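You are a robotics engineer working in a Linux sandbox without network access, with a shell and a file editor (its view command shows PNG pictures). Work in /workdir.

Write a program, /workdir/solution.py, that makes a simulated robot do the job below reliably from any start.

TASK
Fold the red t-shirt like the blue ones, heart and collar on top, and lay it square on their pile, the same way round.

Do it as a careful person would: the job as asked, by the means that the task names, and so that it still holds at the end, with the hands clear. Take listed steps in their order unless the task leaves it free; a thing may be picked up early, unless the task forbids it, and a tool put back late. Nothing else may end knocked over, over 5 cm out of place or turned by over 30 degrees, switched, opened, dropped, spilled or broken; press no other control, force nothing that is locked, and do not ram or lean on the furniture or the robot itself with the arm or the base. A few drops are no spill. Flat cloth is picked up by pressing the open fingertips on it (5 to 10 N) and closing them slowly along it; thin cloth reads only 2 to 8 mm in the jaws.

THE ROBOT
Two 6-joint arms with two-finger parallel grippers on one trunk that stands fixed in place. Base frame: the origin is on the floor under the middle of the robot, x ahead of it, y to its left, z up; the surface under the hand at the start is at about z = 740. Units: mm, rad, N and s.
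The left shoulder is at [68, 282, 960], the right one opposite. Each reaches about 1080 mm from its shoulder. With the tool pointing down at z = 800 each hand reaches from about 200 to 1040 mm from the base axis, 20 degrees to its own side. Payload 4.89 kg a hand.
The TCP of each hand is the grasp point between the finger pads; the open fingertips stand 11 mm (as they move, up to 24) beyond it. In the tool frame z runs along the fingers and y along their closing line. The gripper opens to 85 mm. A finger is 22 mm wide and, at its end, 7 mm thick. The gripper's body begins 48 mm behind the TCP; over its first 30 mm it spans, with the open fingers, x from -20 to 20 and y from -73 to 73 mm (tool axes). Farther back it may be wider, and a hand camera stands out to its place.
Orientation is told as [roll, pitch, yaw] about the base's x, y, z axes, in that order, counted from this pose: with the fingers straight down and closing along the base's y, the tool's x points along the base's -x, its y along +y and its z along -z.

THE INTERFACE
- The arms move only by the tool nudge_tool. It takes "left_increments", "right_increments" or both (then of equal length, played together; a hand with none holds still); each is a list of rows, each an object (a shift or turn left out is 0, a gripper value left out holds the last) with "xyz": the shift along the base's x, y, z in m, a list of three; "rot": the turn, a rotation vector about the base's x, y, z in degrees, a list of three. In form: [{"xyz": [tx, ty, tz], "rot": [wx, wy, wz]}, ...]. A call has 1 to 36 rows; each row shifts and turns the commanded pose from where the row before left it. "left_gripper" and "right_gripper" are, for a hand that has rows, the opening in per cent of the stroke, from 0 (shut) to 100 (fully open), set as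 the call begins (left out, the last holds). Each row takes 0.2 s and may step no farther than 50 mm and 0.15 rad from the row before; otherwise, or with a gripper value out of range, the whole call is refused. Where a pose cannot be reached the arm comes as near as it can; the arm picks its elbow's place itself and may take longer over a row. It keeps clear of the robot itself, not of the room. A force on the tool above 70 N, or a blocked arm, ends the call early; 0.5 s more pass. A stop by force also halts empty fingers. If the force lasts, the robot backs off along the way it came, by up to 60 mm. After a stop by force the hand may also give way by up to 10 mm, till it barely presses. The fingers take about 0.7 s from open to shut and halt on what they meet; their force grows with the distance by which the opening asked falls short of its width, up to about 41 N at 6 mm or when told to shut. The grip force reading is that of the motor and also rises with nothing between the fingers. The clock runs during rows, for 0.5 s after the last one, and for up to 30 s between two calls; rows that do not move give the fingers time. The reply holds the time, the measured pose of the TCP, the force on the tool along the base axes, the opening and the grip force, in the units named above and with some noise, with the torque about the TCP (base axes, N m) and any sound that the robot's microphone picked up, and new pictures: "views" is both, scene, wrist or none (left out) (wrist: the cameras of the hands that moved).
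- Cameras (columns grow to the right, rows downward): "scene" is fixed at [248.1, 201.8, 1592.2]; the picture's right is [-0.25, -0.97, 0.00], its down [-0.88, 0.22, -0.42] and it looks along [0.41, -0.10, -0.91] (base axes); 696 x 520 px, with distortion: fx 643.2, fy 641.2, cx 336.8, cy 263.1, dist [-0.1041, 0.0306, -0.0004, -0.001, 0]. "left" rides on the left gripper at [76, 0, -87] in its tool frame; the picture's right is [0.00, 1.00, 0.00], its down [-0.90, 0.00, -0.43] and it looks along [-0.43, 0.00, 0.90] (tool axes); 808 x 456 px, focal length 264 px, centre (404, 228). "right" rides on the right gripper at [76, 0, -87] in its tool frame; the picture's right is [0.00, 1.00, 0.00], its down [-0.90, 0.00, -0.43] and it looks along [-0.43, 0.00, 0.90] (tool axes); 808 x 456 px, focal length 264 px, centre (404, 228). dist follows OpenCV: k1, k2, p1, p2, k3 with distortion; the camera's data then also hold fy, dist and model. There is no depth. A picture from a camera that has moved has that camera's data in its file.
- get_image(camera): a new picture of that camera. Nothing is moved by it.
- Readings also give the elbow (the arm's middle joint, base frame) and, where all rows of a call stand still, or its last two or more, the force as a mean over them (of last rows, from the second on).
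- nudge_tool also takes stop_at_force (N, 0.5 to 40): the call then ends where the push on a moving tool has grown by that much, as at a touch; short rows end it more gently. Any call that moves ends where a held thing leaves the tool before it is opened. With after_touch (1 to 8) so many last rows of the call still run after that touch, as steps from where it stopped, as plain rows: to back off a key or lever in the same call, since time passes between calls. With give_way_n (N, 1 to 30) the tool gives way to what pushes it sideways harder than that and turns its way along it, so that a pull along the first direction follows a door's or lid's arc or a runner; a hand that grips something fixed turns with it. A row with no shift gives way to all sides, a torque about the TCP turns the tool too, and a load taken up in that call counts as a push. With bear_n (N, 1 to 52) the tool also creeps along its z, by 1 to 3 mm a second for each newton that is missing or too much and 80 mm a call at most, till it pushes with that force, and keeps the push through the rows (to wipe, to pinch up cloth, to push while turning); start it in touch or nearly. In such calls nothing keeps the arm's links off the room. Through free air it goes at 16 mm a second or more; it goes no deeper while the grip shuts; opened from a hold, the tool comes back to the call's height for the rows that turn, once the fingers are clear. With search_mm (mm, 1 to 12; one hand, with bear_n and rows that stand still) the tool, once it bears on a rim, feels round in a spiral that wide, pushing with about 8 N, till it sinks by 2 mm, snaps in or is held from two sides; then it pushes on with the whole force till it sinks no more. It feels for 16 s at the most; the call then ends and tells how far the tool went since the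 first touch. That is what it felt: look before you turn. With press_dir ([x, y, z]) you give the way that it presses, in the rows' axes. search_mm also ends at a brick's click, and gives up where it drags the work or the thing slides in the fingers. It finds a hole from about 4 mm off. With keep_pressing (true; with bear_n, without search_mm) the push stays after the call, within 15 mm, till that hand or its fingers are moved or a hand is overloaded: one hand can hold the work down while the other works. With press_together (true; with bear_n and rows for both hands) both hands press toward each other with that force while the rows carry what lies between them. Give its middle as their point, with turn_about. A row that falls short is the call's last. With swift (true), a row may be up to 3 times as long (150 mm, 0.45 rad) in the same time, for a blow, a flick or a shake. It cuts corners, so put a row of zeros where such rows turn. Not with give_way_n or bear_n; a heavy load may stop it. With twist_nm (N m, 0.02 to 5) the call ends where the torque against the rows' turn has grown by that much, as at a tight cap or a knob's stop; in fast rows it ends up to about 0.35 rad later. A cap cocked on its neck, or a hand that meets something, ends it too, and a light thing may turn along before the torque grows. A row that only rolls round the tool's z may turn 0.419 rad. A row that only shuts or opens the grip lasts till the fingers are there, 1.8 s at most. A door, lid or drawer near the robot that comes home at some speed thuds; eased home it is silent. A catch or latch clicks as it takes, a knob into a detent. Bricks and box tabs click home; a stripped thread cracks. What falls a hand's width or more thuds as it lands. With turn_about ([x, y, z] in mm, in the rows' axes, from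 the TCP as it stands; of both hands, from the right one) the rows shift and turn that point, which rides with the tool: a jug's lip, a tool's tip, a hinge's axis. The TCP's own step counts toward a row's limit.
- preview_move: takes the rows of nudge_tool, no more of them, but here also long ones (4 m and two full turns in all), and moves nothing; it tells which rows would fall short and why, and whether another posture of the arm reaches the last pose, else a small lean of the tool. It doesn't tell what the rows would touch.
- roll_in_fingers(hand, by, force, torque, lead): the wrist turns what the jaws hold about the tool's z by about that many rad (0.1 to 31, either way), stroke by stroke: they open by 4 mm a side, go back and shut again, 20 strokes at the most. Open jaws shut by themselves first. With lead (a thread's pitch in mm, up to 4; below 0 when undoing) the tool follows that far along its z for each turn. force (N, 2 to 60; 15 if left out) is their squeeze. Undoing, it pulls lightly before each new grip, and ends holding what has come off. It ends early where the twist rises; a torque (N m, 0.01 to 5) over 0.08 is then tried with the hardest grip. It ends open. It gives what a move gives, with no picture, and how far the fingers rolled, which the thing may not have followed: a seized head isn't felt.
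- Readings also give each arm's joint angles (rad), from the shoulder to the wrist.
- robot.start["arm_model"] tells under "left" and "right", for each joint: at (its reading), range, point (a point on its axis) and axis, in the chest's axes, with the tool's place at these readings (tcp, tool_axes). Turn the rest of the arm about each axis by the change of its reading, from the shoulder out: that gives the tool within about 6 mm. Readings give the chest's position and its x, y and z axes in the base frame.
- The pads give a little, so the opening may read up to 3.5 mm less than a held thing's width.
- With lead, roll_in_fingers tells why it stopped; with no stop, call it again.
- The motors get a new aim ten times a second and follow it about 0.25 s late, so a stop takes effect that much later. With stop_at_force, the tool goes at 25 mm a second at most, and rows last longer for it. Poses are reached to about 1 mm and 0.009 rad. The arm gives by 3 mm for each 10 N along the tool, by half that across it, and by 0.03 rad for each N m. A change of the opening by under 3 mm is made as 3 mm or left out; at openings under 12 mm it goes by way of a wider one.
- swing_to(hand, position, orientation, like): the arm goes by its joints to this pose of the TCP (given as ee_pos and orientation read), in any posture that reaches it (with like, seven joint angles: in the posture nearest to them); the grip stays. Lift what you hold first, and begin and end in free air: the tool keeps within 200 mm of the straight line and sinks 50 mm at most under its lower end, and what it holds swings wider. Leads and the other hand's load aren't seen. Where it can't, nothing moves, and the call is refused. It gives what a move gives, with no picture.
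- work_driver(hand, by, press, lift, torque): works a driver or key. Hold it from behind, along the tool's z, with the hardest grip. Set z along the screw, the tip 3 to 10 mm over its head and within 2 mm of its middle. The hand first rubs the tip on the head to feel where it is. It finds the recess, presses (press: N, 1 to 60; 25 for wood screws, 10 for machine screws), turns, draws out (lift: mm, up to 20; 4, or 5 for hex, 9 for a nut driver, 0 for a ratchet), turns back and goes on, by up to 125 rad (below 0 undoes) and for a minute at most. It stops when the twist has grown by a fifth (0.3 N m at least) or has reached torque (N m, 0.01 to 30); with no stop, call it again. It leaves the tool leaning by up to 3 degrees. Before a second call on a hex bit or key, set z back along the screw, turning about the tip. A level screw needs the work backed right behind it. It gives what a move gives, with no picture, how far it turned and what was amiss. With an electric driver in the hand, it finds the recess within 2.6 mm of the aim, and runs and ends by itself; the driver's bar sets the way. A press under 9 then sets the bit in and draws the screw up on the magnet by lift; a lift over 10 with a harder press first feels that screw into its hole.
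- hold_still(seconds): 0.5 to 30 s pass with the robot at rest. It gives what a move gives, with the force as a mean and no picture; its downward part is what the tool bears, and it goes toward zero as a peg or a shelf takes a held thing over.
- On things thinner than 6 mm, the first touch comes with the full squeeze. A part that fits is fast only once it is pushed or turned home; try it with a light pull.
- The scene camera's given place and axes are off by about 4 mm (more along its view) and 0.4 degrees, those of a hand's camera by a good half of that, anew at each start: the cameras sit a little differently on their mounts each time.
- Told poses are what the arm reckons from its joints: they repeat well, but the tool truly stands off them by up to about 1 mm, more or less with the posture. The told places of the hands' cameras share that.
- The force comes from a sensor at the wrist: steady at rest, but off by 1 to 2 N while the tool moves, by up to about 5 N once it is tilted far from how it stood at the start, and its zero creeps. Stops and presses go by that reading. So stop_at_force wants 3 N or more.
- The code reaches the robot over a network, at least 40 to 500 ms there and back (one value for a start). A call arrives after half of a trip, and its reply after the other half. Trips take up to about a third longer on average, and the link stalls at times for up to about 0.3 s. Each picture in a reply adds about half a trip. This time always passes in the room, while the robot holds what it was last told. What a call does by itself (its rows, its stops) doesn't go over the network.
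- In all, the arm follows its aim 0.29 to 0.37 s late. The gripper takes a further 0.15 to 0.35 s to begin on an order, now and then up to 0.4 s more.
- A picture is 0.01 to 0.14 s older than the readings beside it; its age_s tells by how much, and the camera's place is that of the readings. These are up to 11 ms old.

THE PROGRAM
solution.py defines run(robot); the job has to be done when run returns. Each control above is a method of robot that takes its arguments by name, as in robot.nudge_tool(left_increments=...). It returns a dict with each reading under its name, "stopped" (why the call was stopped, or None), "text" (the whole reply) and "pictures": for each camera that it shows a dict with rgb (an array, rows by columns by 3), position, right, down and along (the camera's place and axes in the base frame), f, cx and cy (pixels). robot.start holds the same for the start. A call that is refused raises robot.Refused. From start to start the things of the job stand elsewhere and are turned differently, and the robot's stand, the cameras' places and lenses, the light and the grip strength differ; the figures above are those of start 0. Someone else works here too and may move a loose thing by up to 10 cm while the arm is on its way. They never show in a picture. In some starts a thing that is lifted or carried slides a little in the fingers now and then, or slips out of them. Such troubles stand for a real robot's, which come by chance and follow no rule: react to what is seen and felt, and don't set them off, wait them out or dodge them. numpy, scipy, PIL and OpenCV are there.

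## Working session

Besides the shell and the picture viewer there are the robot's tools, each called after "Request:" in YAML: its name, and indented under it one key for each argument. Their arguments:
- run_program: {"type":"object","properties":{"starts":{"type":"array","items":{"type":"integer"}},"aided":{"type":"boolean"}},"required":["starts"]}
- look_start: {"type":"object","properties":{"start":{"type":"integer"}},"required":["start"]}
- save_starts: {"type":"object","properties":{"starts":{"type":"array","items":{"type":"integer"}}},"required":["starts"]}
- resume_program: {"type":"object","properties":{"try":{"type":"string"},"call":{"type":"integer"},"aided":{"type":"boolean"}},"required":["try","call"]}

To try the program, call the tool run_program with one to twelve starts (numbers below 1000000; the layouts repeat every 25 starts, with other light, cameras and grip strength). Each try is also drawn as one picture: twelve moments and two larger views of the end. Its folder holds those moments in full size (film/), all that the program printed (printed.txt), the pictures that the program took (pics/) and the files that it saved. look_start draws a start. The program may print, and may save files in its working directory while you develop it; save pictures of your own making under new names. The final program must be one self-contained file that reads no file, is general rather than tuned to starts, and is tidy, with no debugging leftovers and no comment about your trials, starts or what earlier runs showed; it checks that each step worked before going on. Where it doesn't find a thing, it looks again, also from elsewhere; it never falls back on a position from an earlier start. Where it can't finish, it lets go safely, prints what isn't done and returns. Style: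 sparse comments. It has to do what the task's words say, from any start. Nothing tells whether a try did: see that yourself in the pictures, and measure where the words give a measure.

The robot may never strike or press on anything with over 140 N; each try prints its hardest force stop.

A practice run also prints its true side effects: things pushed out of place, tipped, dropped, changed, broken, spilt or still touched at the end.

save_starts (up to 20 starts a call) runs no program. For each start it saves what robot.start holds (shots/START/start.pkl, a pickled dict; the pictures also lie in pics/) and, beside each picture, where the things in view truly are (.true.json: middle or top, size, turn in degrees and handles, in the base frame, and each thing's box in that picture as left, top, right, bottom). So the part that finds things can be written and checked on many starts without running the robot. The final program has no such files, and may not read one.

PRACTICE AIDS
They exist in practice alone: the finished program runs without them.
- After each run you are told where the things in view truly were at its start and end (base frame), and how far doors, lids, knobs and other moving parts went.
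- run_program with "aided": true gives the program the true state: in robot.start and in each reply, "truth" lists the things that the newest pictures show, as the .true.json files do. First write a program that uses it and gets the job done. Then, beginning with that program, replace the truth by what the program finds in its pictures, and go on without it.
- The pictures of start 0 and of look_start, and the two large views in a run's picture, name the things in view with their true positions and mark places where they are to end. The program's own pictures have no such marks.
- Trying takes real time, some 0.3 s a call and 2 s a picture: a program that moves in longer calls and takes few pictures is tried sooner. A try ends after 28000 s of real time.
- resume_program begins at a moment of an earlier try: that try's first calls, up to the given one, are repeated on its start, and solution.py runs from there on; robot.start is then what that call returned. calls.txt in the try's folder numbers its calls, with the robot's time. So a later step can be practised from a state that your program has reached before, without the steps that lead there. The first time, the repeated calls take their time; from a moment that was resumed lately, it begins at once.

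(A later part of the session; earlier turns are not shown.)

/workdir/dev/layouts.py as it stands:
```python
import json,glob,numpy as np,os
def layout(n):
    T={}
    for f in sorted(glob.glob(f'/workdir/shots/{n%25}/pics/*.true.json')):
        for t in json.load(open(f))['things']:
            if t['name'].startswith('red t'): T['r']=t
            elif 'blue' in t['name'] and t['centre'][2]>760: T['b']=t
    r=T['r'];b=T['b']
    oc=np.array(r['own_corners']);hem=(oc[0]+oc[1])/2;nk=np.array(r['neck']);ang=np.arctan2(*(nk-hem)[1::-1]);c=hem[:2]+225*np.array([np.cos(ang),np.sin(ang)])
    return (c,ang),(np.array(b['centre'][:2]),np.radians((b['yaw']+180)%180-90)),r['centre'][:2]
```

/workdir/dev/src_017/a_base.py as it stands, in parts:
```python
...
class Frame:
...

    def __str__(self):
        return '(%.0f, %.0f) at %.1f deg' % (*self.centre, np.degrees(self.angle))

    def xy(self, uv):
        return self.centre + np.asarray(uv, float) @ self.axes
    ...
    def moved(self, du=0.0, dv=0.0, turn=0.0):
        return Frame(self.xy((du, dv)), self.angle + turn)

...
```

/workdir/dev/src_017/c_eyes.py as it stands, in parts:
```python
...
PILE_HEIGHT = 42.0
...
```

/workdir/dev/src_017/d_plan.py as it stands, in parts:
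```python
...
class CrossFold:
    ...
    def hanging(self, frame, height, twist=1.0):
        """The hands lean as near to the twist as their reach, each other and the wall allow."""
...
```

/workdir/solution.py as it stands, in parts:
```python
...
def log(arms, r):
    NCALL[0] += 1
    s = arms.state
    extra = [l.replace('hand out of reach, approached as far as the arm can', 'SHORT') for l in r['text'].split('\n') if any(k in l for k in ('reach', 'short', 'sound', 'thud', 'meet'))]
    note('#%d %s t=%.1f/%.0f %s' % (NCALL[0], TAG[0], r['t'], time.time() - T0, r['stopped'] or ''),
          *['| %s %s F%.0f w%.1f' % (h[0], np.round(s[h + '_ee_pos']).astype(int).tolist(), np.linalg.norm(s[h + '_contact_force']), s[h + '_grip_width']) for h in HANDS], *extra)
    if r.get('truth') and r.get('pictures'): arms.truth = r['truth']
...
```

```bash
cd /workdir && cat src/c_eyes.py
```

```text
# ---------------------------------------------------------------- seeing

OTHER, WOOD, RED, BLUE, CREAM = range(5)


class View:
    """A picture, its pixels sorted by colour against the colour of the table."""

    def __init__(self, picture):
        self.picture = picture
        self.place = np.array(picture['position'], float)
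        self.axes = np.array([picture[k] for k in ('right', 'down', 'along')], float)
        self.matrix = np.array([[picture['f'], 0, picture['cx']],
                                [0, picture.get('fy') or picture['f'], picture['cy']], [0, 0, 1]], float)
        dist = picture.get('dist')
        self.dist = np.zeros(5) if dist is None else np.array(dist, float)
        level = np.log(cv2.GaussianBlur(picture['rgb'][..., :3].astype(np.float32), (0, 0), 0.9) + 4)
        warm, cool, light = level[..., 0] - level[..., 1], level[..., 2] - level[..., 1], level[..., 1]
        wood = np.array([0.31, -0.49, 4.6])
        for width in (0.2, 0.12):
            near = np.hypot(warm - wood[0], cool - wood[1]) < width
            if near.mean() > 0.02:
                wood = np.array([np.median(channel[near]) for channel in (warm, cool, light)])
        warm, cool, light = warm - wood[0], cool - wood[1], light - wood[2]
        self.kinds = np.zeros(warm.shape, np.uint8)
        self.kinds[(warm < 0.1) & (warm > -0.35) & (cool > 0.13) & (cool < 0.45) & (light > -0.25)] = CREAM
        self.kinds[(warm > -0.12) & (warm < 0.4) & (cool < 0.13) & (cool > -0.4) & (light > -1.1)] = WOOD
        self.kinds[(warm > 0.22) & (warm + cool > 0.42)] = RED
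        self.kinds[(cool - warm > 0.72) & (light < -0.3)] = BLUE
        self.kinds[self.enclosed()] = CREAM

    def enclosed(self):
        """Pale patches with cloth round them: in the shade, a heart has the colour of the table."""
        pale = np.isin(self.kinds, (WOOD, CREAM))
        disc = cv2.getStructuringElement(cv2.MORPH_ELLIPSE, (15, 15))
        count, patches = cv2.connectedComponents(cv2.morphologyEx(pale.astype(np.uint8), cv2.MORPH_OPEN, disc))
        grown = cv2.dilate(patches.astype(np.float32), disc).astype(int)
        rim = (grown > 0) & (patches == 0)
        cloth = np.bincount(grown[rim], np.isin(self.kinds[rim], (RED, BLUE)), count)
        cloth[patches[[0, -1]]] = cloth[patches[:, [0, -1]]] = 0
        return (cloth > 0.6 * np.bincount(grown[rim], minlength=count))[grown] & pale

    def kinds_at(self, xy, height):
        """The kinds seen at places on a level plane."""
        rays = np.concatenate([xy, np.full(xy.shape[:-1] + (1,), TABLE + height)], axis=-1) - self.place
        x, y, z = np.moveaxis(rays @ self.axes.T, -1, 0)
        ahead = z > 0.4 * np.hypot(x, y)
        x, y = x / np.where(ahead, z, np.inf), y / np.where(ahead, z, np.inf)
        k1, k2, p1, p2, k3 = self.dist
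        r2 = x * x + y * y
        gain = 1 + r2 * (k1 + r2 * (k2 + r2 * k3))
        x, y = x * gain + 2 * p1 * x * y + p2 * (r2 + 2 * x * x), y * gain + p1 * (r2 + 2 * y * y) + 2 * p2 * x * y
        column = np.rint(self.matrix[0, 0] * x + self.matrix[0, 2]).astype(int)
        row = np.rint(self.matrix[1, 1] * y + self.matrix[1, 2]).astype(int)
        rows, columns = self.kinds.shape
        seen = ahead & (column >= 0) & (column < columns) & (row >= 0) & (row < rows)
        if self.dist.any():
            seen &= r2 < 1.0
        return np.where(seen, self.kinds[row.clip(0, rows - 1), column.clip(0, columns - 1)], OTHER)

    def border(self, inner, outer, height):
        """Places on a level plane at which the kind inner ends against one of the kinds outer."""
        inside = cv2.morphologyEx((self.kinds == inner).astype(np.uint8), cv2.MORPH_OPEN, np.ones((3, 3)))
        beside = cv2.blur(np.isin(self.kinds, outer).astype(np.float32), (11, 11)) > 0.15
        pixels = []
        for axis in (0, 1):
            row, column = np.nonzero((inside != np.roll(inside, -1, axis)) & beside)
            keep = (row < inside.shape[0] - 1) & (column < inside.shape[1] - 1)
            pixels.append(np.stack([column + 0.5 * axis, row + 0.5 * (1 - axis)], axis=1)[keep])
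        pixels = np.concatenate(pixels)
        if not len(pixels):
            return pixels
        flat = cv2.undistortPoints(pixels[:, None], self.matrix, self.dist)[:, 0]
        rays = np.c_[flat, np.ones(len(flat))] @ self.axes
        rays = rays[rays[:, 2] < -0.35 * np.linalg.norm(rays, axis=1)]
        return self.place[:2] + rays[:, :2] * ((TABLE + height - self.place[2]) / rays[:, 2:])


COLLAR = [(207, 0), (209, 25), (214, 42), (222, 54)]
OPEN_SIDE = COLLAR + [(208, 76), (172, 163), (120, 252), (111, 259), (22, 204), (36, 168), (-226, 166)]
FOLDED_SIDE = COLLAR + [(196, 83), (-227, 83)]
PACKET_SIDE = [(98, 0), (101, 28), (110, 48), (99, 62), (89, 89), (-95, 87), (-106, 78), (-111, 1)]
HEART = [(92, 0), (106, 15), (112, 35), (105, 56), (90, 67), (70, 68), (48, 58), (30, 41), (-10, 0.1)]
CELL = 8.0
STRAY = 2000.0
Match = namedtuple('Match', 'frame traced agreed spill')


def grid(u_range, v_range, step):
    return np.stack(np.meshgrid(np.arange(*u_range, step), np.arange(*v_range, step), indexing='ij'), axis=-1)


def loop(left, right):
    return np.concatenate([np.array(left, float), np.array(right[:0:-1], float) * (1, -1)])


def dotted(polygon):
    """Points 2 mm apart along a polygon, and its normals there."""
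    points, normals = [], []
    for start, end in zip(polygon, np.roll(polygon, -1, axis=0)):
        length = np.linalg.norm(end - start)
        count = int(length // 2) + 1
        points += list(np.linspace(start, end, count, endpoint=False))
        normals += [np.array([end[1] - start[1], start[0] - end[0]]) / length] * count
    return np.array(points), np.array(normals)


def depth_in(polygon, uv):
    corners = polygon.astype(np.float32)
    depths = [cv2.pointPolygonTest(corners, (float(u), float(v)), True) for u, v in uv.reshape(-1, 2)]
    return np.reshape(depths, uv.shape[:-1])


class Shape:
    """What a shirt looks like from above in one of its states."""

    def __init__(self, kind, left, right, edge_height, top_height, heart_shift=0.0):
        self.kind, self.heights = kind, (edge_height, top_height)
        self.polygons = loop(left, right), loop(HEART, HEART) + (heart_shift, 0)
        self.lines = [dotted(polygon) for polygon in self.polygons]
        self.radius = CELL * np.ceil(np.linalg.norm(self.polygons[0], axis=1).max() / CELL + 5)
        self.cells = grid(*[(-self.radius, self.radius + 1)] * 2, CELL)
        self.depth, self.heart_depth = (depth_in(polygon, self.cells) for polygon in self.polygons)

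    def search(self, views):
        """The likeliest place and direction anywhere on the table."""
        cells = grid((100, 1300), (-1100, 800), CELL)
        seen = np.array([view.kinds_at(cells, self.heights[1]) for view in views])
        cloth, cream, wood = ((seen == kind).any(axis=0).astype(np.float32) for kind in (self.kind, CREAM, WOOD))
        heart = (self.heart_depth > 0) & (self.depth > 0)
        around = (self.depth < 0) & (self.depth > -36)
        layers = [(cloth - wood, ((self.depth > 0) & ~heart) - 1.0 * around), (cream * (1 - wood) - cloth - wood, 1.0 * heart)]
        middle = (self.radius / CELL,) * 2
        best = (-np.inf,)
        for degrees in range(-180, 180, 6):
            turn = cv2.getRotationMatrix2D(middle, degrees, 1)
            score = sum(cv2.filter2D(found, -1, cv2.warpAffine(wanted.astype(np.float32), turn, wanted.shape),
                                     borderType=cv2.BORDER_CONSTANT) for found, wanted in layers)
            if score.max() > best[0]:
                best = (score.max(), Frame(cells.reshape(-1, 2)[score.argmax()], np.radians(degrees)))
        return best[1]

    def fit(self, views, frame):
        """Draws the outline and the heart onto the borders seen, and tells how well they agree."""
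        borders = [np.concatenate([view.border(self.kind, outer, height) for view in views])
                   for outer, height in zip(([WOOD, CREAM], [CREAM]), self.heights)]
        trees = [cKDTree(points) for points, _ in self.lines]
        for reach in (24, 24, 16, 16, 10, 10, 10, 8, 8):
            system, wanted = np.diag([1.0, 1.0, 1e4]), np.zeros(3)
            for found, tree, (points, normals) in zip(borders, trees, self.lines):
                uv = frame.uv(found)
                gap, index = tree.query(uv, distance_upper_bound=reach)
                uv, gap, index = uv[gap < reach], gap[gap < reach], index[gap < reach]
                crowd = np.bincount(index // 8, minlength=len(points))[index // 8]
                weight = (1 - (gap / reach) ** 2) ** 2 * 16 / np.maximum(crowd, 8)
                normal = normals[index]
                slope = np.c_[normal, uv[:, 0] * normal[:, 1] - uv[:, 1] * normal[:, 0]]
                system += (slope.T * weight) @ slope
                wanted += (slope.T * weight) @ ((uv - points[index]) * normal).sum(axis=1)
            frame = frame.moved(*np.linalg.solve(system, wanted))
        traced = np.concatenate([cKDTree(frame.uv(found)).query(points)[0] < 8
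                                 for found, (points, _) in zip(borders, self.lines)]).mean()
        seen = np.array([view.kinds_at(frame.xy(self.cells), self.heights[1]) for view in views])
        cloth, cream, wood = ((seen == kind).any(axis=0) for kind in (self.kind, CREAM, WOOD))
        body, heart = (self.depth > 10) & (self.heart_depth < -10), (self.depth > 10) & (self.heart_depth > 10)
        agreed = min((cloth & body).sum() / (1 + ((cloth | wood) & body).sum()),
                     (((cream | wood) & heart).sum() + 5) / (5 + ((cream | wood | cloth) & heart).sum()))
        spill = (cloth & ~wood & (self.depth < -15)).sum() * CELL ** 2
        return Match(frame, traced, agreed, spill)

    def find(self, views):
        return self.fit(views, self.search(views))


PILE_HEIGHT = 42.0
FLAT = Shape(RED, OPEN_SIDE, OPEN_SIDE, 2, 3)
HALF = Shape(RED, FOLDED_SIDE, OPEN_SIDE, 5, 8)
STRIP = Shape(RED, FOLDED_SIDE, FOLDED_SIDE, 8, 11)
PILE = Shape(BLUE, PACKET_SIDE, PACKET_SIDE, 31, PILE_HEIGHT, -109)
PACKET = Shape(RED, PACKET_SIDE, PACKET_SIDE, PILE_HEIGHT + 14, PILE_HEIGHT + 30, -100)


def recognised(match, traced=0.55):
    return match.traced > traced and match.agreed > 0.75


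def shirt_state(views):
    """The most folded shape that the shirt lies within, and its frame."""
    for shape in (STRIP, HALF, FLAT):
        match = shape.find(views)
        note('state', shape.heights, match.frame, match[1:])  #DEV
        if recognised(match) and (match.spill < STRAY or shape is FLAT):
            return shape, match.frame
    return None, match.frame


def strip_edges(views, frame):
    """The v of each edge of the strip at its middle, as seen by the hand on that side."""
    edges = {}
    for hand, view in zip(HANDS, views):
        u, v = frame.uv(view.border(RED, [WOOD, CREAM], STRIP.heights[0])).T
        near = (abs(u) < 50) & (abs(v - 87 * SIDE[hand]) < 20)
        edges[hand] = np.median(v[near]) if near.sum() > 20 else 85.0 * SIDE[hand]
    return edges
```

```bash
cd /workdir && cat src/d_plan.py
```

```text
# ---------------------------------------------------------------- planning

FOLD_V = {1: {'collar': 79.0, 'hem': 83.0}, -1: {'collar': 84.0, 'hem': 86.0}}
ENDS = {'collar': 180.0, 'hem': -208.0}
CROSS_U = -10.0
INSET = {'left': 43.0, 'right': 41.0}
LEAST_SPAN = 91.0
LEAN = 13.0
TAUT = 3.0
TWIST = {'left': 19.0, 'right': 16.0}
OUTWARD = {'left': -QUARTER, 'right': QUARTER}
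# The fold's way onto the pile: u, height over the pile, share of the twist that is left.
LAYING = [(177, 232, 1), (177, 208, 1), (142, 186, 1), (65, 138, 1), (-8, 88, 0.6), (-67, 45, 0.15), (-93, 20, 0)]
GATHER = 63


def side_fold_stops(shirt, goal, far, side):
    """The stops for folding one side under, so that the shirt ends in the frame goal."""
    ends = {h: 'collar' if h == far else 'hem' for h in HANDS}

    def at(frame, inward, height, taut=2.0, apart=0.0):
        return {h: frame.pose(ENDS[e] + np.sign(ENDS[e]) * taut, side * (FOLD_V[side][e] - inward), height,
                              lean=(0, SIDE[h] * apart)) for h, e in ends.items()}

    top = (185, 178) if side > 0 else (165, 165)
    return {'hover': at(shirt, 0, 100, 0, 12), 'touch': at(shirt, 0, 7, 0),
            'lift': [at(shirt, 18, 35), at(goal, top[0] - 42, top[1] - 18, apart=12), at(goal, *top, apart=12)],
            'lay': [at(goal, top[0] - 40, top[1] - 27, apart=10), at(goal, 62, 72, apart=4), at(goal, 25, 33),
                    at(goal, 0, 13)],
            'leave': [at(goal, -6, 45), at(goal, -8, 100, apart=12)]}


def fold_margin(stops):
    keys = [stops['hover'], stops['touch'], *stops['lift'][1:], stops['lay'][-1], *stops['leave']]
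    return min(margin(stop) for stop in keys)


def plan_side_fold(shirt, side, other_to_come):
    """Picks each hand's end of the shirt, and how far to draw and turn it to keep it within reach."""
    pivot = np.array([ENDS['hem'], side * FOLD_V[side]['hem']])
    best = None
    options = [(s, t, h) for s in range(0, 261, 20) for t in range(0, 25, 4) for h in HANDS]
    for shift, turn, far in sorted(options, key=lambda o: o[0] + 6 * o[1] + 60 * (o[2] == 'right')):
        if shift + turn and not other_to_come:
            continue
        turned = Frame((0, 0), shirt.angle + side * np.radians(turn))
        place = shirt.xy(pivot + (0, side * shift))
        place[0] = max(place[0], shirt.xy(pivot)[0])
        goal = Frame(place - turned.xy(pivot), turned.angle)
        stops = side_fold_stops(shirt, goal, far, side)
        spare = fold_margin(stops)
        if other_to_come and (best is None or spare > best[0]):
            spare = min(spare, max(fold_margin(side_fold_stops(goal, goal, h, -side)) for h in HANDS) - 6)
        if best is None or spare > best[0] + 1:
            best = (spare, goal, stops)
        if spare >= 0:
            break
    return best[1:]


class CrossFold:
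    """How the two hands hold the strip across its middle.

    Turning the hands outward after the pinch keeps the hanging flaps from opening.
    """

    def __init__(self, strip, edges, wall):
        self.line = strip.moved(CROSS_U, (edges['left'] + edges['right']) / 2)
        width = max(edges['left'] - edges['right'], LEAST_SPAN + sum(INSET.values()))
        self.v = {h: SIDE[h] * (width / 2 - INSET[h]) for h in HANDS}
        self.wall = wall
        for right in np.arange(LEAN, -21, -2.5):
            for left in np.arange(max(right, 0), 32, 1.0):
                self.leans = {'left': left, 'right': right}
                if min(margin(self.pinching(height)) for height in (0, 60)) >= 0:
                    return
        raise Trouble('the middle of the shirt is out of reach')

    def pinching(self, height, apart=0.0):
        return {h: self.line.pose(0, self.v[h] + SIDE[h] * apart, height, OUTWARD[h], (0, self.leans[h]))
                for h in HANDS}

    def hanging(self, frame, height, twist=1.0):
        """The hands lean as near to the twist as their reach, each other and the wall allow."""
        stop = {}
        for hand, sideways in (('right', np.arange(-35, 31, 2.5)), ('left', np.arange(0, 66, 2.5))):
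            wanted = self.leans[hand] + SIDE[hand] * TWIST[hand] * twist
            leans = [(back, side) for back in range(-65, 1, 5) for side in sideways
                     if np.prod(np.cos(np.radians([back, side]))) > (0.4 if height > 150 else 0.55)]
            most = -np.inf
            for lean in sorted(leans, key=lambda lean: 3 * abs(lean[1] - wanted) - lean[0]):
                pose = frame.pose(0, self.v[hand] + SIDE[hand] * TAUT, height, OUTWARD[hand], lean)
                spare = spare_reach(hand, pose)
                if spare > most:
                    spare = min(spare, arm_gap({**stop, hand: pose}) if hand == 'left'
                                else skeleton(hand, pose)[1][2:, 1].min() - self.wall)
                if spare > most:
                    most, stop[hand] = spare, pose
                if spare >= 0:
                    break
        return stop

    def carrying(self, start, end):
        shares = np.linspace(0, 1, int(start.apart(end) // 90) + 2)[1:]
        turn = Frame((0, 0), end.angle - start.angle).angle
        return [self.hanging(Frame(start.centre + k * (end.centre - start.centre), start.angle + k * turn),
                             PILE_HEIGHT + LAYING[0][1]) for k in shares]

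    def laying(self, pile, way):
        return [self.hanging(pile.moved(u), PILE_HEIGHT + height, twist) for u, height, twist in way]

    def pile_shift(self, pile):
        """How far the pile has to come, along one of its edges, for the left hand to reach over it."""
        for length in range(0, 201, 10):
            for shift in ((-length, 0), (0, length)):
                if margin(self.laying(pile.moved(*shift), LAYING[:1])[0]) >= 0:
                    return np.array(shift, float)
        raise Trouble('the pile is out of reach')
```

```bash
cd /workdir && cat src/e_job.py
```

```text
# ---------------------------------------------------------------- the job

LOOKOUTS = [{'left': (600, 320), 'right': (600, -300)}, {'left': (760, 200), 'right': (760, -200)},
            {'left': (480, 180), 'right': (480, -180)}]
ROUNDS = 8
ONE_LAYER, TWO_LAYERS = 1.5, 5.0


class Job:
    def __init__(self, robot):
        self.arms = Arms(robot)
        self.first_views = [View(picture) for picture in robot.start['pictures'].values()]
        self.undone = 'the shirt is not folded and not on the pile'
        self.pile = self.wall = self.doubted = None
        self.pulled = np.zeros(2)
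        self.way_down = []

    def views(self, hands=HANDS, cameras='wrist'):
        pictures = self.arms.wait(hands, views=cameras)['pictures']
        keep(self.arms, pictures)  #DEV
        return [View(pictures[name]) for name in (hands if cameras == 'wrist' else pictures)]

    def look_around(self):
        for lookout in LOOKOUTS:
            tag('around')  #DEV
            self.arms.travel({h: within_reach(h, BASE.pose(*lookout[h], 320)) for h in HANDS})
            yield self.views(cameras='both')

    def find_shirt(self, guess):
        for elsewhere in chain([None], self.look_around()):
            if elsewhere:
                guess = shirt_state(elsewhere)[1]
            over = Frame(np.clip(guess.centre, (480, -150), (800, 280)), np.clip(guess.angle, -0.7, 0.7))
            tag('shirt')  #DEV
            self.arms.travel({h: within_reach(h, over.pose(0, 115 * SIDE[h], 260, OUTWARD[h])) for h in HANDS}, 45)
            views = self.views()
            shape, frame = shirt_state(views)
            if shape:
                return shape, frame, views
        raise Trouble('the shirt was not found lying smooth on the table')

    def sight_pile(self, views):
        for views in chain([views], self.look_around()):
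            match = PILE.find(views)
            note('sight', match.frame, match[1:])  #DEV
            if recognised(match, 0.15):
                return match.frame
        raise Trouble('the pile was not found')

    def view_pile(self):
        self.arms.travel({'left': BASE.pose(560, 260, 240, OUTWARD['left']),
                          'right': within_reach('right', self.pile.pose(0, 25, 290, OUTWARD['right']))})
        return self.views(['right'])

    def find_pile(self):
        for _ in range(3):
            tag('pile')  #DEV
            views = self.view_pile()
            match = PILE.find(views)
            note('pile', match.frame, match[1:])  #DEV
            if recognised(match):
                self.pile = match.frame
                return
            self.pile = self.sight_pile(views)

    def check_place(self, shape, frame):
        match = shape.fit(self.views(), frame)
        note('touch check', frame.apart(match.frame), match[1:])  #DEV
        seen_twice = self.doubted and self.doubted.apart(frame) < 10
        if (match.agreed < 0.7 or frame.apart(match.frame) > 28) and not seen_twice:
            self.doubted = frame
            raise Trouble('the shirt has been moved')

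    def pinch(self, touch, force, least):
        """Presses the open fingertips on the cloth and shuts them; a hand that gets too little tries again."""
        hands = HANDS
        for wider in (70, 80, None):
            for _ in range(3):
                self.arms.wait(hands, 5, bear_n=force)
                if min(self.arms.push(h) for h in hands) > force - 3:
                    break
            self.arms.wait(hands, 3, grip=0, bear_n=force)
            hands = [h for h in hands if self.arms.width(h) < least]
            if not hands or not wider:
                break
            self.arms.wait(hands, grip=18)
            self.arms.move([{h: (touch[h][0] + touch[h][1].apply([0, 0, 20]), touch[h][1]) for h in hands}])
            self.arms.wait(hands, grip=wider)
            self.arms.move([{h: touch[h] for h in hands}])
        self.check_hold()

    def check_hold(self):
        for hand in HANDS:
            if not ONE_LAYER < self.arms.width(hand) < 20:
                raise Trouble('the %s hand does not hold the cloth' % hand)

    def carry(self, stops, step, way_down):
        self.way_down = way_down
        self.arms.move(stops, step)
        self.check_hold()

    def release(self, grip):
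        self.arms.wait(HANDS, grip=grip)
        self.way_down = []

    def let_go(self):
        """Puts down what the hands hold, opens them and lifts them clear."""
        tag('letgo')  #DEV
        with suppress(Trouble):
            if self.way_down:
                self.arms.move(self.way_down, 20)
        self.release(45)
        with suppress(Trouble):
            self.arms.move([{h: (np.append(tip[:2], max(tip[2], TABLE + 150)), turn)
                             for h, (tip, turn) in self.arms.poses().items()}], 30)

    def fold_side(self, shape, shirt):
        goal, stops = plan_side_fold(shirt, 1 if shape is FLAT else -1, shape is FLAT)
        note('plan', shirt, goal, fold_margin(stops))  #DEV
        tag('touch1' if shape is FLAT else 'touch2')  #DEV
        self.arms.travel(stops['hover'], 45)
        self.arms.move([stops['touch']])
        self.check_place(shape, shirt)
        self.pinch(stops['touch'], 7, ONE_LAYER)
        tag('lift')  #DEV
        self.carry(stops['lift'], 25, [stops['touch']])
        self.carry(stops['lay'], 18, stops['lay'][-1:])
        self.release(22)
        self.arms.move(stops['leave'], 30)
        return goal

    def push_pile(self, shift, lean=0.0):
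        """Slides the pile along one of its own axes, with the open fingertips low on its edge."""
        way = self.pile.moved(turn=np.arctan2(shift[1], shift[0]))
        start = -(125.5 if shift[0] else 105.5)
        end = start + np.linalg.norm(shift)
        yaw = np.pi * (np.cos(way.angle - QUARTER / 2) < 0)

        def at(u, height):
            return {'right': way.pose(u, 0, height, yaw, (-lean, 0))}

        tag('push')  #DEV
        self.arms.travel(at(start - 22, 130), 70)
        self.arms.move([at(start - 22, 1)], 25)
        self.arms.move([at(end, 1)], 8)
        self.pile, self.pulled = self.pile.moved(*shift), self.pulled + shift
        self.arms.move([at(end - 22, 3), at(end - 25, 130)], 30)

    def fetch_pile(self, fold):
        self.find_pile()
        for _ in range(2):
            shift = fold.pile_shift(self.pile)
            note('shift', shift)  #DEV
            if not shift.any():
                break
            self.push_pile(shift + 10 * np.sign(shift))
            self.find_pile()

    def return_pile(self):
        for shift in np.diag(-self.pulled):
            if np.linalg.norm(shift) > 30:
                self.push_pile(shift, 20)

    def fold_onto_pile(self, strip, edges):
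        fold = CrossFold(strip, edges, self.wall)
        note('cross', edges, fold.leans)  #DEV
        self.fetch_pile(fold)
        tag('touch3')  #DEV
        self.arms.travel(fold.pinching(90, 12), GATHER)
        self.arms.move([fold.pinching(45), fold.pinching(13)])
        self.check_place(STRIP, strip)
        self.pinch(fold.pinching(13), 8.5, TWO_LAYERS)
        rise = [fold.pinching(35)] + [fold.hanging(fold.line, h) for h in (130, 200, PILE_HEIGHT + LAYING[0][1])]
        tag('hang')  #DEV
        self.carry(rise[:1], 25, rise[:1]); self.carry(rise[1:2], 25, rise[:1])  #DEV
        self.carry(rise[2:], 25, rise[:1])  #DEV
        #KEEP self.carry(rise, 25, rise[:1])
        place = fold.line
        for _ in range(3):
            tag('over')  #DEV
            over = self.pile.moved(LAYING[0][0])
            self.carry(fold.carrying(place, over), 25, rise[::-1])
            self.arms.wait(HANDS, 2)
            place, match = over, PILE.find(self.views(['right']))
            if not recognised(match, 0.3):
                match = PILE.find(self.views(cameras='both'))
            note('pile check', self.pile.apart(match.frame), match[1:])  #DEV
            if not recognised(match, 0.3) or self.pile.apart(match.frame) < 15:
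                break
            self.pile = match.frame
        tag('lay')  #DEV
        lay = fold.laying(self.pile, LAYING[1:])
        self.carry(lay, 18, lay[-1:])
        self.release(28)
        out = {h: (tip + turn.apply([0, 0, 30]) + np.append(-8 * self.pile.axes[0], 8), turn)
               for h, (tip, turn) in self.arms.poses().items()}
        clear = {h: (tip + np.append(40 * self.pile.axes[1] * (h == 'left'), 80), turn)
                 for h, (tip, turn) in out.items()}
        self.arms.move([out, clear], 30)

    def check_packet(self, within):
        tag('end')  #DEV
        views = self.view_pile()
        match = PACKET.fit(views, self.pile)
        note('packet', self.pile.uv(match.frame.centre), np.degrees(match.frame.angle - self.pile.angle), match[1:])  #DEV
        if not recognised(match, 0.74) or match.spill > 400 or self.pile.apart(match.frame, 110) > within:
            raise Trouble('the last look does not show it so')

    def work(self):
        self.pile = self.sight_pile(self.first_views)
        self.wall = self.pile.centre[1] - 190
        shirt = FLAT.find(self.first_views).frame
        for _ in range(ROUNDS):
            shape, shirt, views = self.find_shirt(shirt)
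            try:
                if shape is STRIP:
                    self.fold_onto_pile(shirt, strip_edges(views, shirt))
                    break
                shirt = self.fold_side(shape, shirt)
            except Trouble as trouble:
                print('Starting this fold again:', trouble)
                self.let_go()
        else:
            raise Trouble('the folds did not come out right')
        self.undone = 'the shirt may not lie neat and square on the pile'
        self.check_packet(25)
        if np.abs(self.pulled).max() > 30:
            self.undone = 'the pile may not be back in its place with the shirt square on it'
            self.return_pile()
            self.check_packet(45)


def run(robot):
    job = Job(robot)
    try:
        job.work()
        print('The shirt is folded and lies on the pile.')
    except (Trouble, robot.Refused) as trouble:
        print('Not done: %s (%s).' % (job.undone, trouble))
        with suppress(Trouble, robot.Refused):
            job.let_go()
            job.return_pile()
```

```bash
cd /workdir && ls runs | tail -40 | tr '\n' ' '; cat dev/v18.py dev/v19.py; cat dev/e8.py; cat dev/ends.py; python dev/ends.py 018 final
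```

```text
016_start143 016_start144 016_start146 016_start147 017_start153 017_start154 017_start156 017_start159 017_start160 017_start161 017_start163 017_start165 017_start166 017_start169 017_start172 017_start174 018_start153 018_start154 018_start156 018_start159 018_start160 018_start161 018_start163 018_start165 018_start166 018_start169 018_start172 018_start174 019_start153 019_start154 019_start156 019_start159 019_start160 019_start161 019_start163 019_start165 019_start166 019_start169 019_start172 019_start174 VARIANTS={}
LAYING[:]=[(170,232,1),(160,182,1),(100,169,1),(35,146,1),(-22,100,0.7),(-68,48,0.2),(-93,20,0)]
VARIANTS={}
LAYING[:]=[(158,232,1),(158,208,1),(123,186,1),(52,138,1),(-12,88,0.6),(-68,45,0.15),(-93,20,0)]

real_run=run
def red(a): return [t for t in a.truth if t['name'].startswith('red t')][0]
def run(robot):
    global TAUT,CROSS_U,GATHER,LEAN,LEAST_SPAN
    jobs=[];init=Job.__init__
    def spy(self,r): init(self,r); jobs.append(self)
    Job.__init__=spy
    V0=[View(p) for p in robot.start['pictures'].values()];F=FLAT.find(V0).frame;P=PILE.find(V0).frame
    key=min(CENTRES,key=lambda k:np.linalg.norm(np.array(CENTRES[k])-F.xy((6,0)))+np.linalg.norm(PILES[k][:2]-P.centre))
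    V=VARIANTS.get(key,{})
    if 'i' in V: INSET.update(zip(HANDS,V['i']))
    if 't' in V: TWIST.update(zip(HANDS,V['t']))
    if 'f' in V: FOLD_V[1].update(zip(('collar','hem'),V['f'][:2])); FOLD_V[-1].update(zip(('collar','hem'),V['f'][2:]))
    TAUT=V.get('s',TAUT);CROSS_U=V.get('c',CROSS_U)
    GATHER=V.get('g',GATHER);LEAN=V.get('l',LEAN);LEAST_SPAN=V.get('p',LEAST_SPAN)
    if 'u' in V: LAYING[:4]=[(u+k*(V['u']-LAYING[0][0]),h,t) for (u,h,t),k in zip(LAYING,(1,1,.9,.5))]
    if 'hook' in V: V['hook'](robot)
    real_run(robot); Job.__init__=init
    j=jobs[0];a=j.arms
    tag('final'); a.travel({'left':within_reach('left',j.pile.pose(0,230,110,OUTWARD['left'],(0,42))),'right':j.pile.pose(0,25,290,OUTWARD['right'])},grip=100)
    p=a.wait(HANDS,views='wrist')['pictures'];P=j.pile
    if not getattr(a,'truth',None): keep(a,p,frame=(P.centre,P.angle)); return
    b=max([t for t in a.truth if 'blue' in t['name']] or [{'centre':[0,0,0]}],key=lambda t:t['centre'][2])
    if b['centre'][2]>760: P=Frame(b['centre'],np.radians((b['yaw']+180)%180-90))
    keep(a,p,frame=(P.centre,P.angle));t=red(a)
    I=lambda x:P.uv(np.array(x)[...,:2]).round().astype(int).tolist()
    C=sorted(I(t['corners']),key=lambda c:(c[0]>0,c[1]))
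    note('RESULT',key,{k:v for k,v in V.items() if k!='hook'},'near',C[0],C[1],'far',C[2],C[3],'neck',I(t['neck']),'hem',I(t['own_corners'])[:2],'sleeves',I(t['own_corners'])[2:],'top',t['top_z'])
    return
    print(key,{k:v for k,v in V.items() if k!='hook'},'corners',I(t['corners']),'neck',I(t['neck']),'hem',I(t['own_corners'])[:2],'top',t['top_z'],t['centre'][2])
import sys,glob,re;sys.path.insert(0,'/workdir/dev')
from geo import *
from layouts import *
def sheet(run,name='end',cam='right',cols=6,res=1.0,z=797,out='view/a.jpg'):
    ims=[]
    for d in sorted(glob.glob(f'runs/{run}_start*'),key=lambda d:int(d.split('start')[1])):
        n=int(d.split('start')[1]);fs=sorted(glob.glob(f'{d}/k_{name}*.pkl'))
        if not fs: ims.append(np.zeros((int(np.ceil(320/res)),int(np.ceil(300/res)),3),np.uint8)); cv2.putText(ims[-1],str(n),(4,16),0,.6,(255,255,255),2); continue
        k=pickle.load(open(fs[-1],'rb'));c,a=k.get('frame') or layout(n)[1]
        im=ortho(k['pictures'][cam],c,a,z,160,150,res); im=np.clip(255*(im/255.*1.25)**.8,0,255).astype(np.uint8)
        px=lambda u,v:(int((150-v)/res),int((160-u)/res))
        cv2.rectangle(im,px(114.5,94.5),px(-114.5,-94.5),(0,255,0),1); cv2.rectangle(im,px(139.5,119.5),px(-139.5,-119.5),(255,255,0),1)
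        cv2.putText(im,str(n),(4,16),0,.6,(255,255,255),2); ims.append(im)
    while len(ims)%cols: ims.append(ims[0]*0)
    cv2.imwrite(out,np.vstack([np.hstack(ims[i:i+cols]) for i in range(0,len(ims),cols)])[...,::-1],[1,88])
if __name__=='__main__': sheet(sys.argv[1],*sys.argv[2:])
```

View /workdir/view/a.jpg

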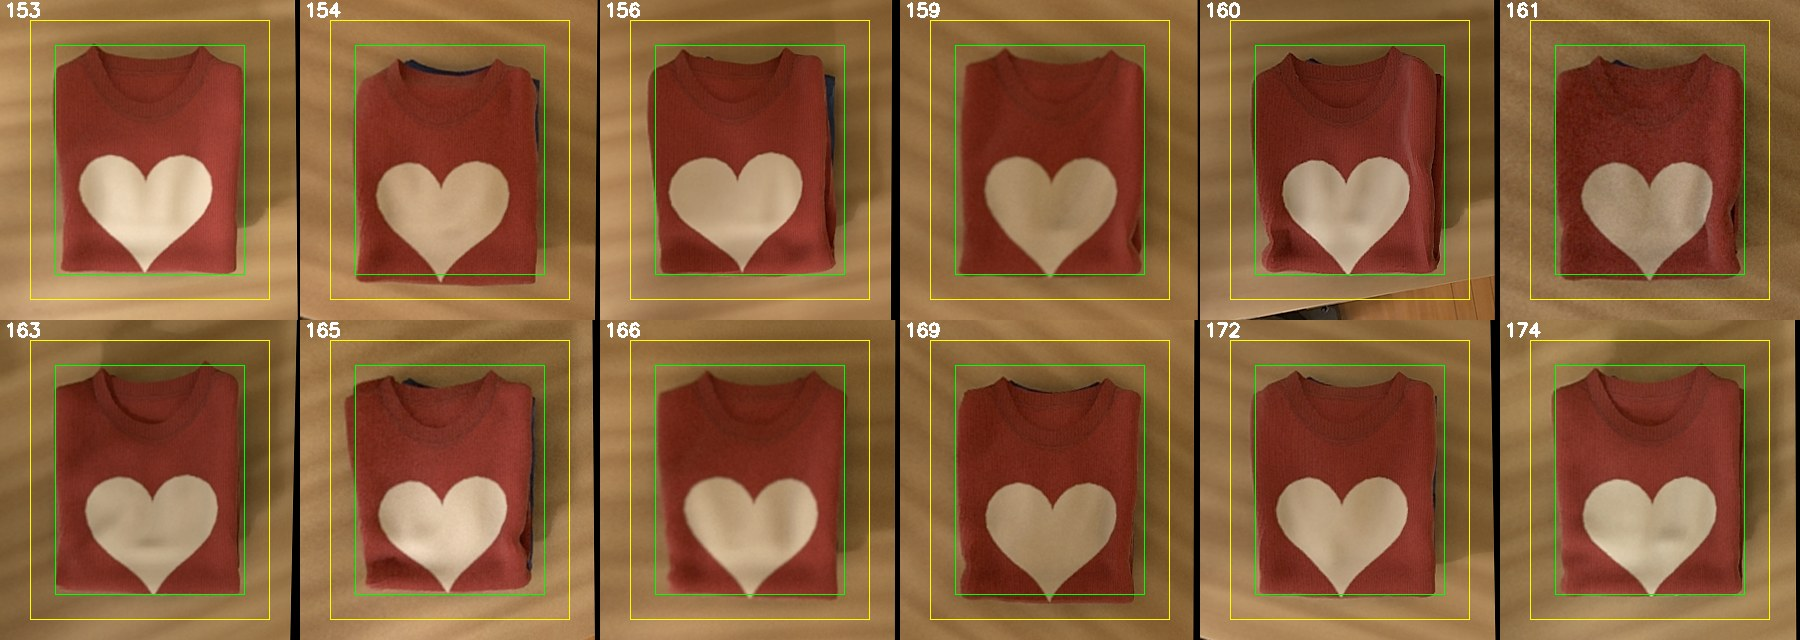

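```bash
cd /workdir && cp -r src dev/src_019 && python - <<'E'
import re
p='src/d_plan.py';s=open(p).read()
s=s.replace("""# The fold's way onto the pile: u, height over the pile, share of the twist that is left.
LAYING = [(177, 232, 1), (177, 208, 1), (142, 186, 1), (65, 138, 1), (-8, 88, 0.6), (-67, 45, 0.15), (-93, 20, 0)]
""","""# The fold's way onto the pile: u, height over the pile, share of the twist that is left.
LAYING = [(170, 232, 1), (160, 182, 1), (100, 169, 1), (35, 146, 1), (-22, 100, 0.7), (-67, 48, 0.2), (-92, 20, 0)]
LAYING_V = -2.5
""")
s=s.replace("return [self.hanging(pile.moved(u), PILE_HEIGHT + height, twist) for u, height, twist in way]","return [self.hanging(pile.moved(u, LAYING_V), PILE_HEIGHT + height, twist) for u, height, twist in way]")
open(p,'w').write(s)
p='src/e_job.py';s=open(p).read()
s=s.replace("over = self.pile.moved(LAYING[0][0])","over = self.pile.moved(LAYING[0][0], LAYING_V)")
open(p,'w').write(s)
E
cat mk.sh; cat dev/fake.py; cat dev/devlog.py; ./mk.sh dev/e8.py dev/v0.py
```

```text
#!/bin/sh
cat src/a_base.py dev/devlog.py src/b_arms.py src/c_eyes.py src/d_plan.py src/e_job.py dev/consts_out.py "$@" > solution.py
"""Kinematic dry run: perception is replaced by bookkeeping."""
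import sys,pickle,json,glob,numpy as np,os,io,contextlib,time
sys.path.insert(0,'/workdir/dev')
from layouts import layout
from scipy.spatial.transform import Rotation as Rot
import importlib.util
os.chdir('/tmp')
spec=importlib.util.spec_from_file_location('sol','/workdir/solution.py');S=importlib.util.module_from_spec(spec);spec.loader.exec_module(S)
class Fake:
    def __init__(s,n):
        s.start=pickle.load(open(f'/workdir/shots/{n}/start.pkl','rb'));s.st=dict(s.start);s.worst={};s.miny=(0,);s.q6=0;s.low=(999,)
    def nudge_tool(s,**k):
        n=max(len(k.get(h+'_increments',[])) for h in S.HANDS);assert 1<=n<=36
        for i in range(n):
            for h in S.HANDS:
                if h+'_increments' not in k: continue
                r=k[h+'_increments'][i];d=np.array(r.get('xyz',[0,0,0]))*1000;w=np.radians(r.get('rot',[0,0,0]))
                assert np.linalg.norm(d)<=50 and np.linalg.norm(w)<=.15,(d,w)
                s.st[h+'_ee_pos']=(np.array(s.st[h+'_ee_pos'])+d).tolist();s.st[h+'_orientation']=(Rot.from_rotvec(w)*Rot.from_euler('xyz',s.st[h+'_orientation'])).as_euler('xyz').tolist()
                if h+'_gripper' in k: s.st[h+'_grip_width']=max(6,k[h+'_gripper']*.85)
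            a=S.Arms(s);a.state=s.st;p=a.poses();m=(round(S.arm_gap(p)),*[round(S.spare_reach(h,p[h])) for h in S.HANDS])
            if min(m)<min(s.worst.get(S.TAG[0],(-3,))): s.worst[S.TAG[0]]=m
            y=S.skeleton('right',p['right'])[1][2:,1].min()
            if y<s.miny[0]: s.miny=(round(y),S.TAG[0])
            for h in S.HANDS:
                sk=S.skeleton(h,p[h])[1];e=sk[3]-sk[4];ax=p[h][1].apply([0,1,0]);ax2=p[h][1].apply([-1,0,0]);off=sk[5]-sk[4]
                q=np.degrees(np.arctan2(off@ax,-off@ax2))
                if abs(q)>abs(s.q6): s.q6=round(q)
                z=(p[h][0]+p[h][1].apply([-100,0,100]))[2]-740
                if z<s.low[0]: s.low=(round(z),S.TAG[0])
        s.st['t']+=.2*n+.5
        return {**s.st,'stopped':None,'text':'','pictures':s.start['pictures']}
S.keep=lambda *a,**k:None
def dry(n,F=None,P=None,quiet=False):
    f=Fake(n);f.Refused=KeyError;W={'shirt':F or S.Frame(*layout(n)[0]),'pile':P or S.Frame(*layout(n)[1]),'shape':S.FLAT};y0=W['pile'].centre[1]
    def find(self,views,frame=None):
        if self in (S.PILE,S.PACKET): return S.Match(W['pile'],1,1,0)
        return S.Match(W['shirt'],1,1,0) if self is W['shape'] else S.Match(W['shirt'],.3,.3,50000)
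    S.Shape.find=find;S.Shape.fit=find;S.strip_edges=lambda v,F:{'left':89,'right':-87};S.View=lambda p:p;S.Arms.push=lambda s,h:7
    class J(JOB):
        def fold_side(self,shape,shirt):
            W['shirt']=JOB.fold_side(self,shape,shirt);W['shape']=S.HALF if shape is S.FLAT else S.STRIP;return W['shirt']
        def push_pile(self,shift,*a):
            JOB.push_pile(self,shift,*a);W['pile']=W['pile'].moved(*shift)
    S.Job=J;S.LOG=io.StringIO();o=io.StringIO();t=time.time()
    if hasattr(S,'VARIANTS') and 'V' in os.environ:
        V=S.VARIANTS.get(n,{});S.INSET.update(zip(S.HANDS,V.get('i',I0)));S.TWIST.update(zip(S.HANDS,V.get('t',T0)))
    with contextlib.redirect_stdout(o): getattr(S,'real_run',S.run)(f)
    L=[l for l in S.LOG.getvalue().split('\n') if l.startswith(('cross','shift'))]
    msg='' if o.getvalue().startswith('The shirt is f') else o.getvalue()
    if not quiet or msg or f.worst: print(n,W['shirt'],W['pile'],f.worst,'wall',f.miny[0]-round(y0),f.miny[1],'q6',f.q6,'cam',f.low,'T',round(f.st['t']),'cpu',round(time.time()-t),*[l.split('}',1)[-1].replace('np.float64','').replace("'",'') for l in L if l!='shift [0.0, 0.0]'],msg)
    return o.getvalue(),S.LOG.getvalue()
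JOB=S.Job;I0=list(S.INSET.values());T0=list(S.TWIST.values())
if __name__=='__main__':
    for n in map(int,sys.argv[1:] or range(25)): dry(n)
import time, pickle
T0 = time.time()
NCALL = [0]
TAG = ['start']
LOG = open('log.txt', 'w')
def note(*a):
    print(*[np.round(x, 2).tolist() if isinstance(x, (float, tuple, np.ndarray)) else x for x in a], file=LOG, flush=True)
def log(arms, r):
    NCALL[0] += 1
    s = arms.state
    extra = [l.replace('hand out of reach, approached as far as the arm can', 'SHORT') for l in r['text'].split('\n') if any(k in l for k in ('reach', 'short', 'sound', 'thud', 'meet'))]
    note('#%d %s t=%.1f/%.0f %s' % (NCALL[0], TAG[0], r['t'], time.time() - T0, r['stopped'] or ''),
          *['| %s %s F%.0f w%.1f' % (h[0], np.round(s[h + '_ee_pos']).astype(int).tolist(), np.linalg.norm(s[h + '_contact_force']), s[h + '_grip_width']) for h in HANDS], *extra)
    if r.get('truth') and r.get('pictures'): arms.truth = r['truth']
def tag(t): TAG[0] = t
def keep(arms, pics, **more):
    pickle.dump({'pictures': pics, 'truth': getattr(arms, 'truth', []), 'poses': {h: (arms.state[h + '_ee_pos'], arms.state[h + '_orientation']) for h in HANDS}, **more}, open('k_%s_%03d.pkl' % (TAG[0], NCALL[0]), 'wb'))
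```

```bash
cd /workdir && nproc; (seq 0 24 | xargs -P 4 -n 4 python dev/fake.py) 2>&1 | sort -n | cut -c1-260
```

```text
2
0 (659, 139) at 0.9 deg (472, -299) at 0.0 deg {} wall -177 over q6 101 cam (59, 'touch3') T 74 cpu 1  {left: (26.0), right: (13.0)} 
1 (739, 205) at 27.4 deg (714, -356) at -8.0 deg {'lift': (-11, 31, 191)} wall -187 over q6 -96 cam (61, 'push') T 100 cpu 3  {left: (20.0), right: (8.0)} shift [-30.0, 0.0] 
2 (590, 157) at 10.2 deg (579, -353) at 27.0 deg {} wall -148 lay q6 -132 cam (59, 'touch3') T 75 cpu 1  {left: (26.0), right: (13.0)} 
3 (618, -9) at -1.0 deg (557, -456) at -9.0 deg {} wall -169 over q6 -107 cam (59, 'touch3') T 75 cpu 1  {left: (26.0), right: (13.0)} 
4 (641, 19) at 23.8 deg (553, -452) at 17.0 deg {} wall -130 lay q6 -135 cam (59, 'touch3') T 75 cpu 1  {left: (26.0), right: (13.0)} 
5 (671, 67) at -3.0 deg (574, -333) at -1.0 deg {} wall -176 over q6 -101 cam (59, 'touch3') T 73 cpu 1  {left: (26.0), right: (13.0)} 
6 (682, 101) at 7.0 deg (658, -320) at -13.0 deg {} wall -189 over q6 87 cam (59, 'touch3') T 73 cpu 1  {left: (26.0), right: (13.0)} 
7 (691, 112) at 8.3 deg (684, -352) at 22.0 deg {} wall -155 lay q6 -123 cam (59, 'touch3') T 73 cpu 1  {left: (26.0), right: (13.0)} 
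8 (634, 94) at 21.0 deg (688, -343) at 12.0 deg {} wall -164 lay q6 -112 cam (59, 'touch3') T 74 cpu 1  {left: (26.0), right: (13.0)} 
9 (660, 64) at 4.1 deg (679, -471) at 25.0 deg {} wall -130 lay q6 -139 cam (59, 'touch3') T 75 cpu 2  {left: (26.0), right: (13.0)} 
10 (644, 22) at 8.1 deg (540, -465) at -10.0 deg {} wall -168 over q6 -108 cam (59, 'touch3') T 76 cpu 1  {left: (26.0), right: (13.0)} 
11 (667, 63) at 2.4 deg (645, -564) at 18.0 deg {} wall -170 push q6 -142 cam (59, 'touch3') T 97 cpu 3  {left: (26.0), right: (13.0)} shift [0.0, 60.0] 
12 (635, 94) at 11.2 deg (507, -355) at -3.0 deg {} wall -173 lay q6 -103 cam (59, 'touch3') T 74 cpu 1  {left: (26.0), right: (13.0)} 
13 (679, 66) at 19.2 deg (718, -439) at -28.0 deg {} wall -164 push q6 -92 cam (59, 'touch3') T 105 cpu 4  {left: (26.0), right: (13.0)} shift [-140.0, 0.0] 
14 (661, 120) at 11.1 deg (681, -330) at 30.0 deg {} wall -158 lay q6 -130 cam (59, 'touch3') T 73 cpu 1  {left: (26.0), right: (13.0)} 
15 (585, -21) at 9.7 deg (562, -406) at -23.0 deg {} wall -189 over q6 -89 cam (59, 'touch3') T 74 cpu 1  {left: (26.0), right: (13.0)} 
16 (621, -27) at 4.4 deg (577, -437) at -5.0 deg {} wall -166 over q6 -108 cam (59, 'touch3') T 74 cpu 1  {left: (26.0), right: (13.0)} 
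17 (694, 116) at 3.6 deg (593, -377) at 0.0 deg {} wall -166 over q6 -106 cam (59, 'touch3') T 74 cpu 1  {left: (26.0), right: (13.0)} 
18 (591, 114) at 7.7 deg (490, -332) at 5.0 deg {} wall -162 lay q6 -108 cam (59, 'touch3') T 74 cpu 1  {left: (26.0), right: (13.0)} 
19 (691, 115) at 2.9 deg (655, -389) at 33.0 deg {} wall -145 lay q6 -141 cam (59, 'touch3') T 73 cpu 1  {left: (26.0), right: (13.0)} 
20 (582, -12) at 7.9 deg (659, -402) at 33.0 deg {} wall -142 lay q6 -142 cam (59, 'touch3') T 73 cpu 1  {left: (26.0), right: (13.0)} 
21 (678, 75) at 14.4 deg (627, -393) at 19.0 deg {} wall -147 lay q6 -126 cam (59, 'touch3') T 74 cpu 1  {left: (26.0), right: (13.0)} 
22 (652, -37) at -4.5 deg (556, -442) at 16.0 deg {} wall -133 lay q6 -132 cam (59, 'touch3') T 73 cpu 1  {left: (26.0), right: (13.0)} 
23 (669, 81) at -1.1 deg (678, -422) at 34.0 deg {} wall -139 lay q6 -144 cam (59, 'touch3') T 74 cpu 1  {left: (26.0), right: (13.0)} 
24 (658, 39) at 6.3 deg (706, -418) at -24.0 deg {} wall -169 over q6 87 cam (59, 'touch3') T 102 cpu 2  {left: (26.0), right: (13.0)} shift [-110.0, 0.0] 
```

```bash
cd /workdir && cat > dev/final.py <<'E'
import re,ast
parts=[]
for n in ('a_base','b_arms','c_eyes','d_plan','e_job'):
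    L=[]
    for l in open(f'/workdir/src/{n}.py').read().split('\n'):
        if l.rstrip().endswith('#DEV'): continue
        L.append(l.replace('#KEEP ',''))
    parts.append('\n'.join(L).strip('\n'))
s='\n\n\n'.join(parts)+'\n'
open('/workdir/solution.py','w').write(s)
t=ast.parse(s)
print('lines',s.count('\n'),'long',[i+1 for i,l in enumerate(s.split('\n')) if len(l)>120])
names=[x.id for n in t.body if isinstance(n,ast.Assign) for tg in n.targets for x in ast.walk(tg) if isinstance(x,ast.Name)]+[n.name for n in ast.walk(t) if isinstance(n,(ast.FunctionDef,ast.ClassDef))]
print('unused',[n for n in names if len(re.findall(r'\b'+n+r'\b',s))<2], 'dev',re.findall(r'\b(?:note|tag|keep|log)\(',s.replace('np.log(','')))
E
python dev/final.py; python -m pyflakes solution.py 2>&1 | head; awk 'length>120' solution.py
```

```text
lines 759 long [346]
unused ['run', '__str__'] dev []
python3.13: No module named pyflakes
        layers = [(cloth - wood, ((self.depth > 0) & ~heart) - 1.0 * around), (cream * (1 - wood) - cloth - wood, 1.0 * heart)]
```

```bash
cd /workdir && python - <<'E'
p='src/c_eyes.py';s=open(p).read()
s=s.replace("""        layers = [(cloth - wood, ((self.depth > 0) & ~heart) - 1.0 * around), (cream * (1 - wood) - cloth - wood, 1.0 * heart)]
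""","""        layers = [(cloth - wood, ((self.depth > 0) & ~heart) - 1.0 * around),
                  (cream * (1 - wood) - cloth - wood, 1.0 * heart)]
""")
open(p,'w').write(s)
p='src/a_base.py';s=open(p).read()
s=s.replace("""    def __str__(self):
        return '(%.0f, %.0f) at %.1f deg' % (*self.centre, np.degrees(self.angle))

""","""    def __str__(self):  #DEV
        return '(%.0f, %.0f) at %.1f deg' % (*self.centre, np.degrees(self.angle))  #DEV
        #DEV
""")
open(p,'w').write(s)
E
python dev/final.py; sed -n 20,45p solution.py; cp solution.py dev/final_020.py
```

```text
lines 757 long []
unused ['run'] dev []
QUARTER = np.pi / 2


class Trouble(Exception):
    pass


class Frame:
    """A place and a direction on the table."""

    def __init__(self, centre, angle):
        self.centre = np.array(centre[:2], float)
        self.angle = float((angle + np.pi) % (2 * np.pi) - np.pi)
        c, s = np.cos(angle), np.sin(angle)
        self.axes = np.array([[c, s], [-s, c]])

    def xy(self, uv):
        return self.centre + np.asarray(uv, float) @ self.axes

    def uv(self, xy):
        return (np.asarray(xy, float) - self.centre) @ self.axes.T

    def moved(self, du=0.0, dv=0.0, turn=0.0):
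        return Frame(self.xy((du, dv)), self.angle + turn)

    def apart(self, other, radius=200.0):
```

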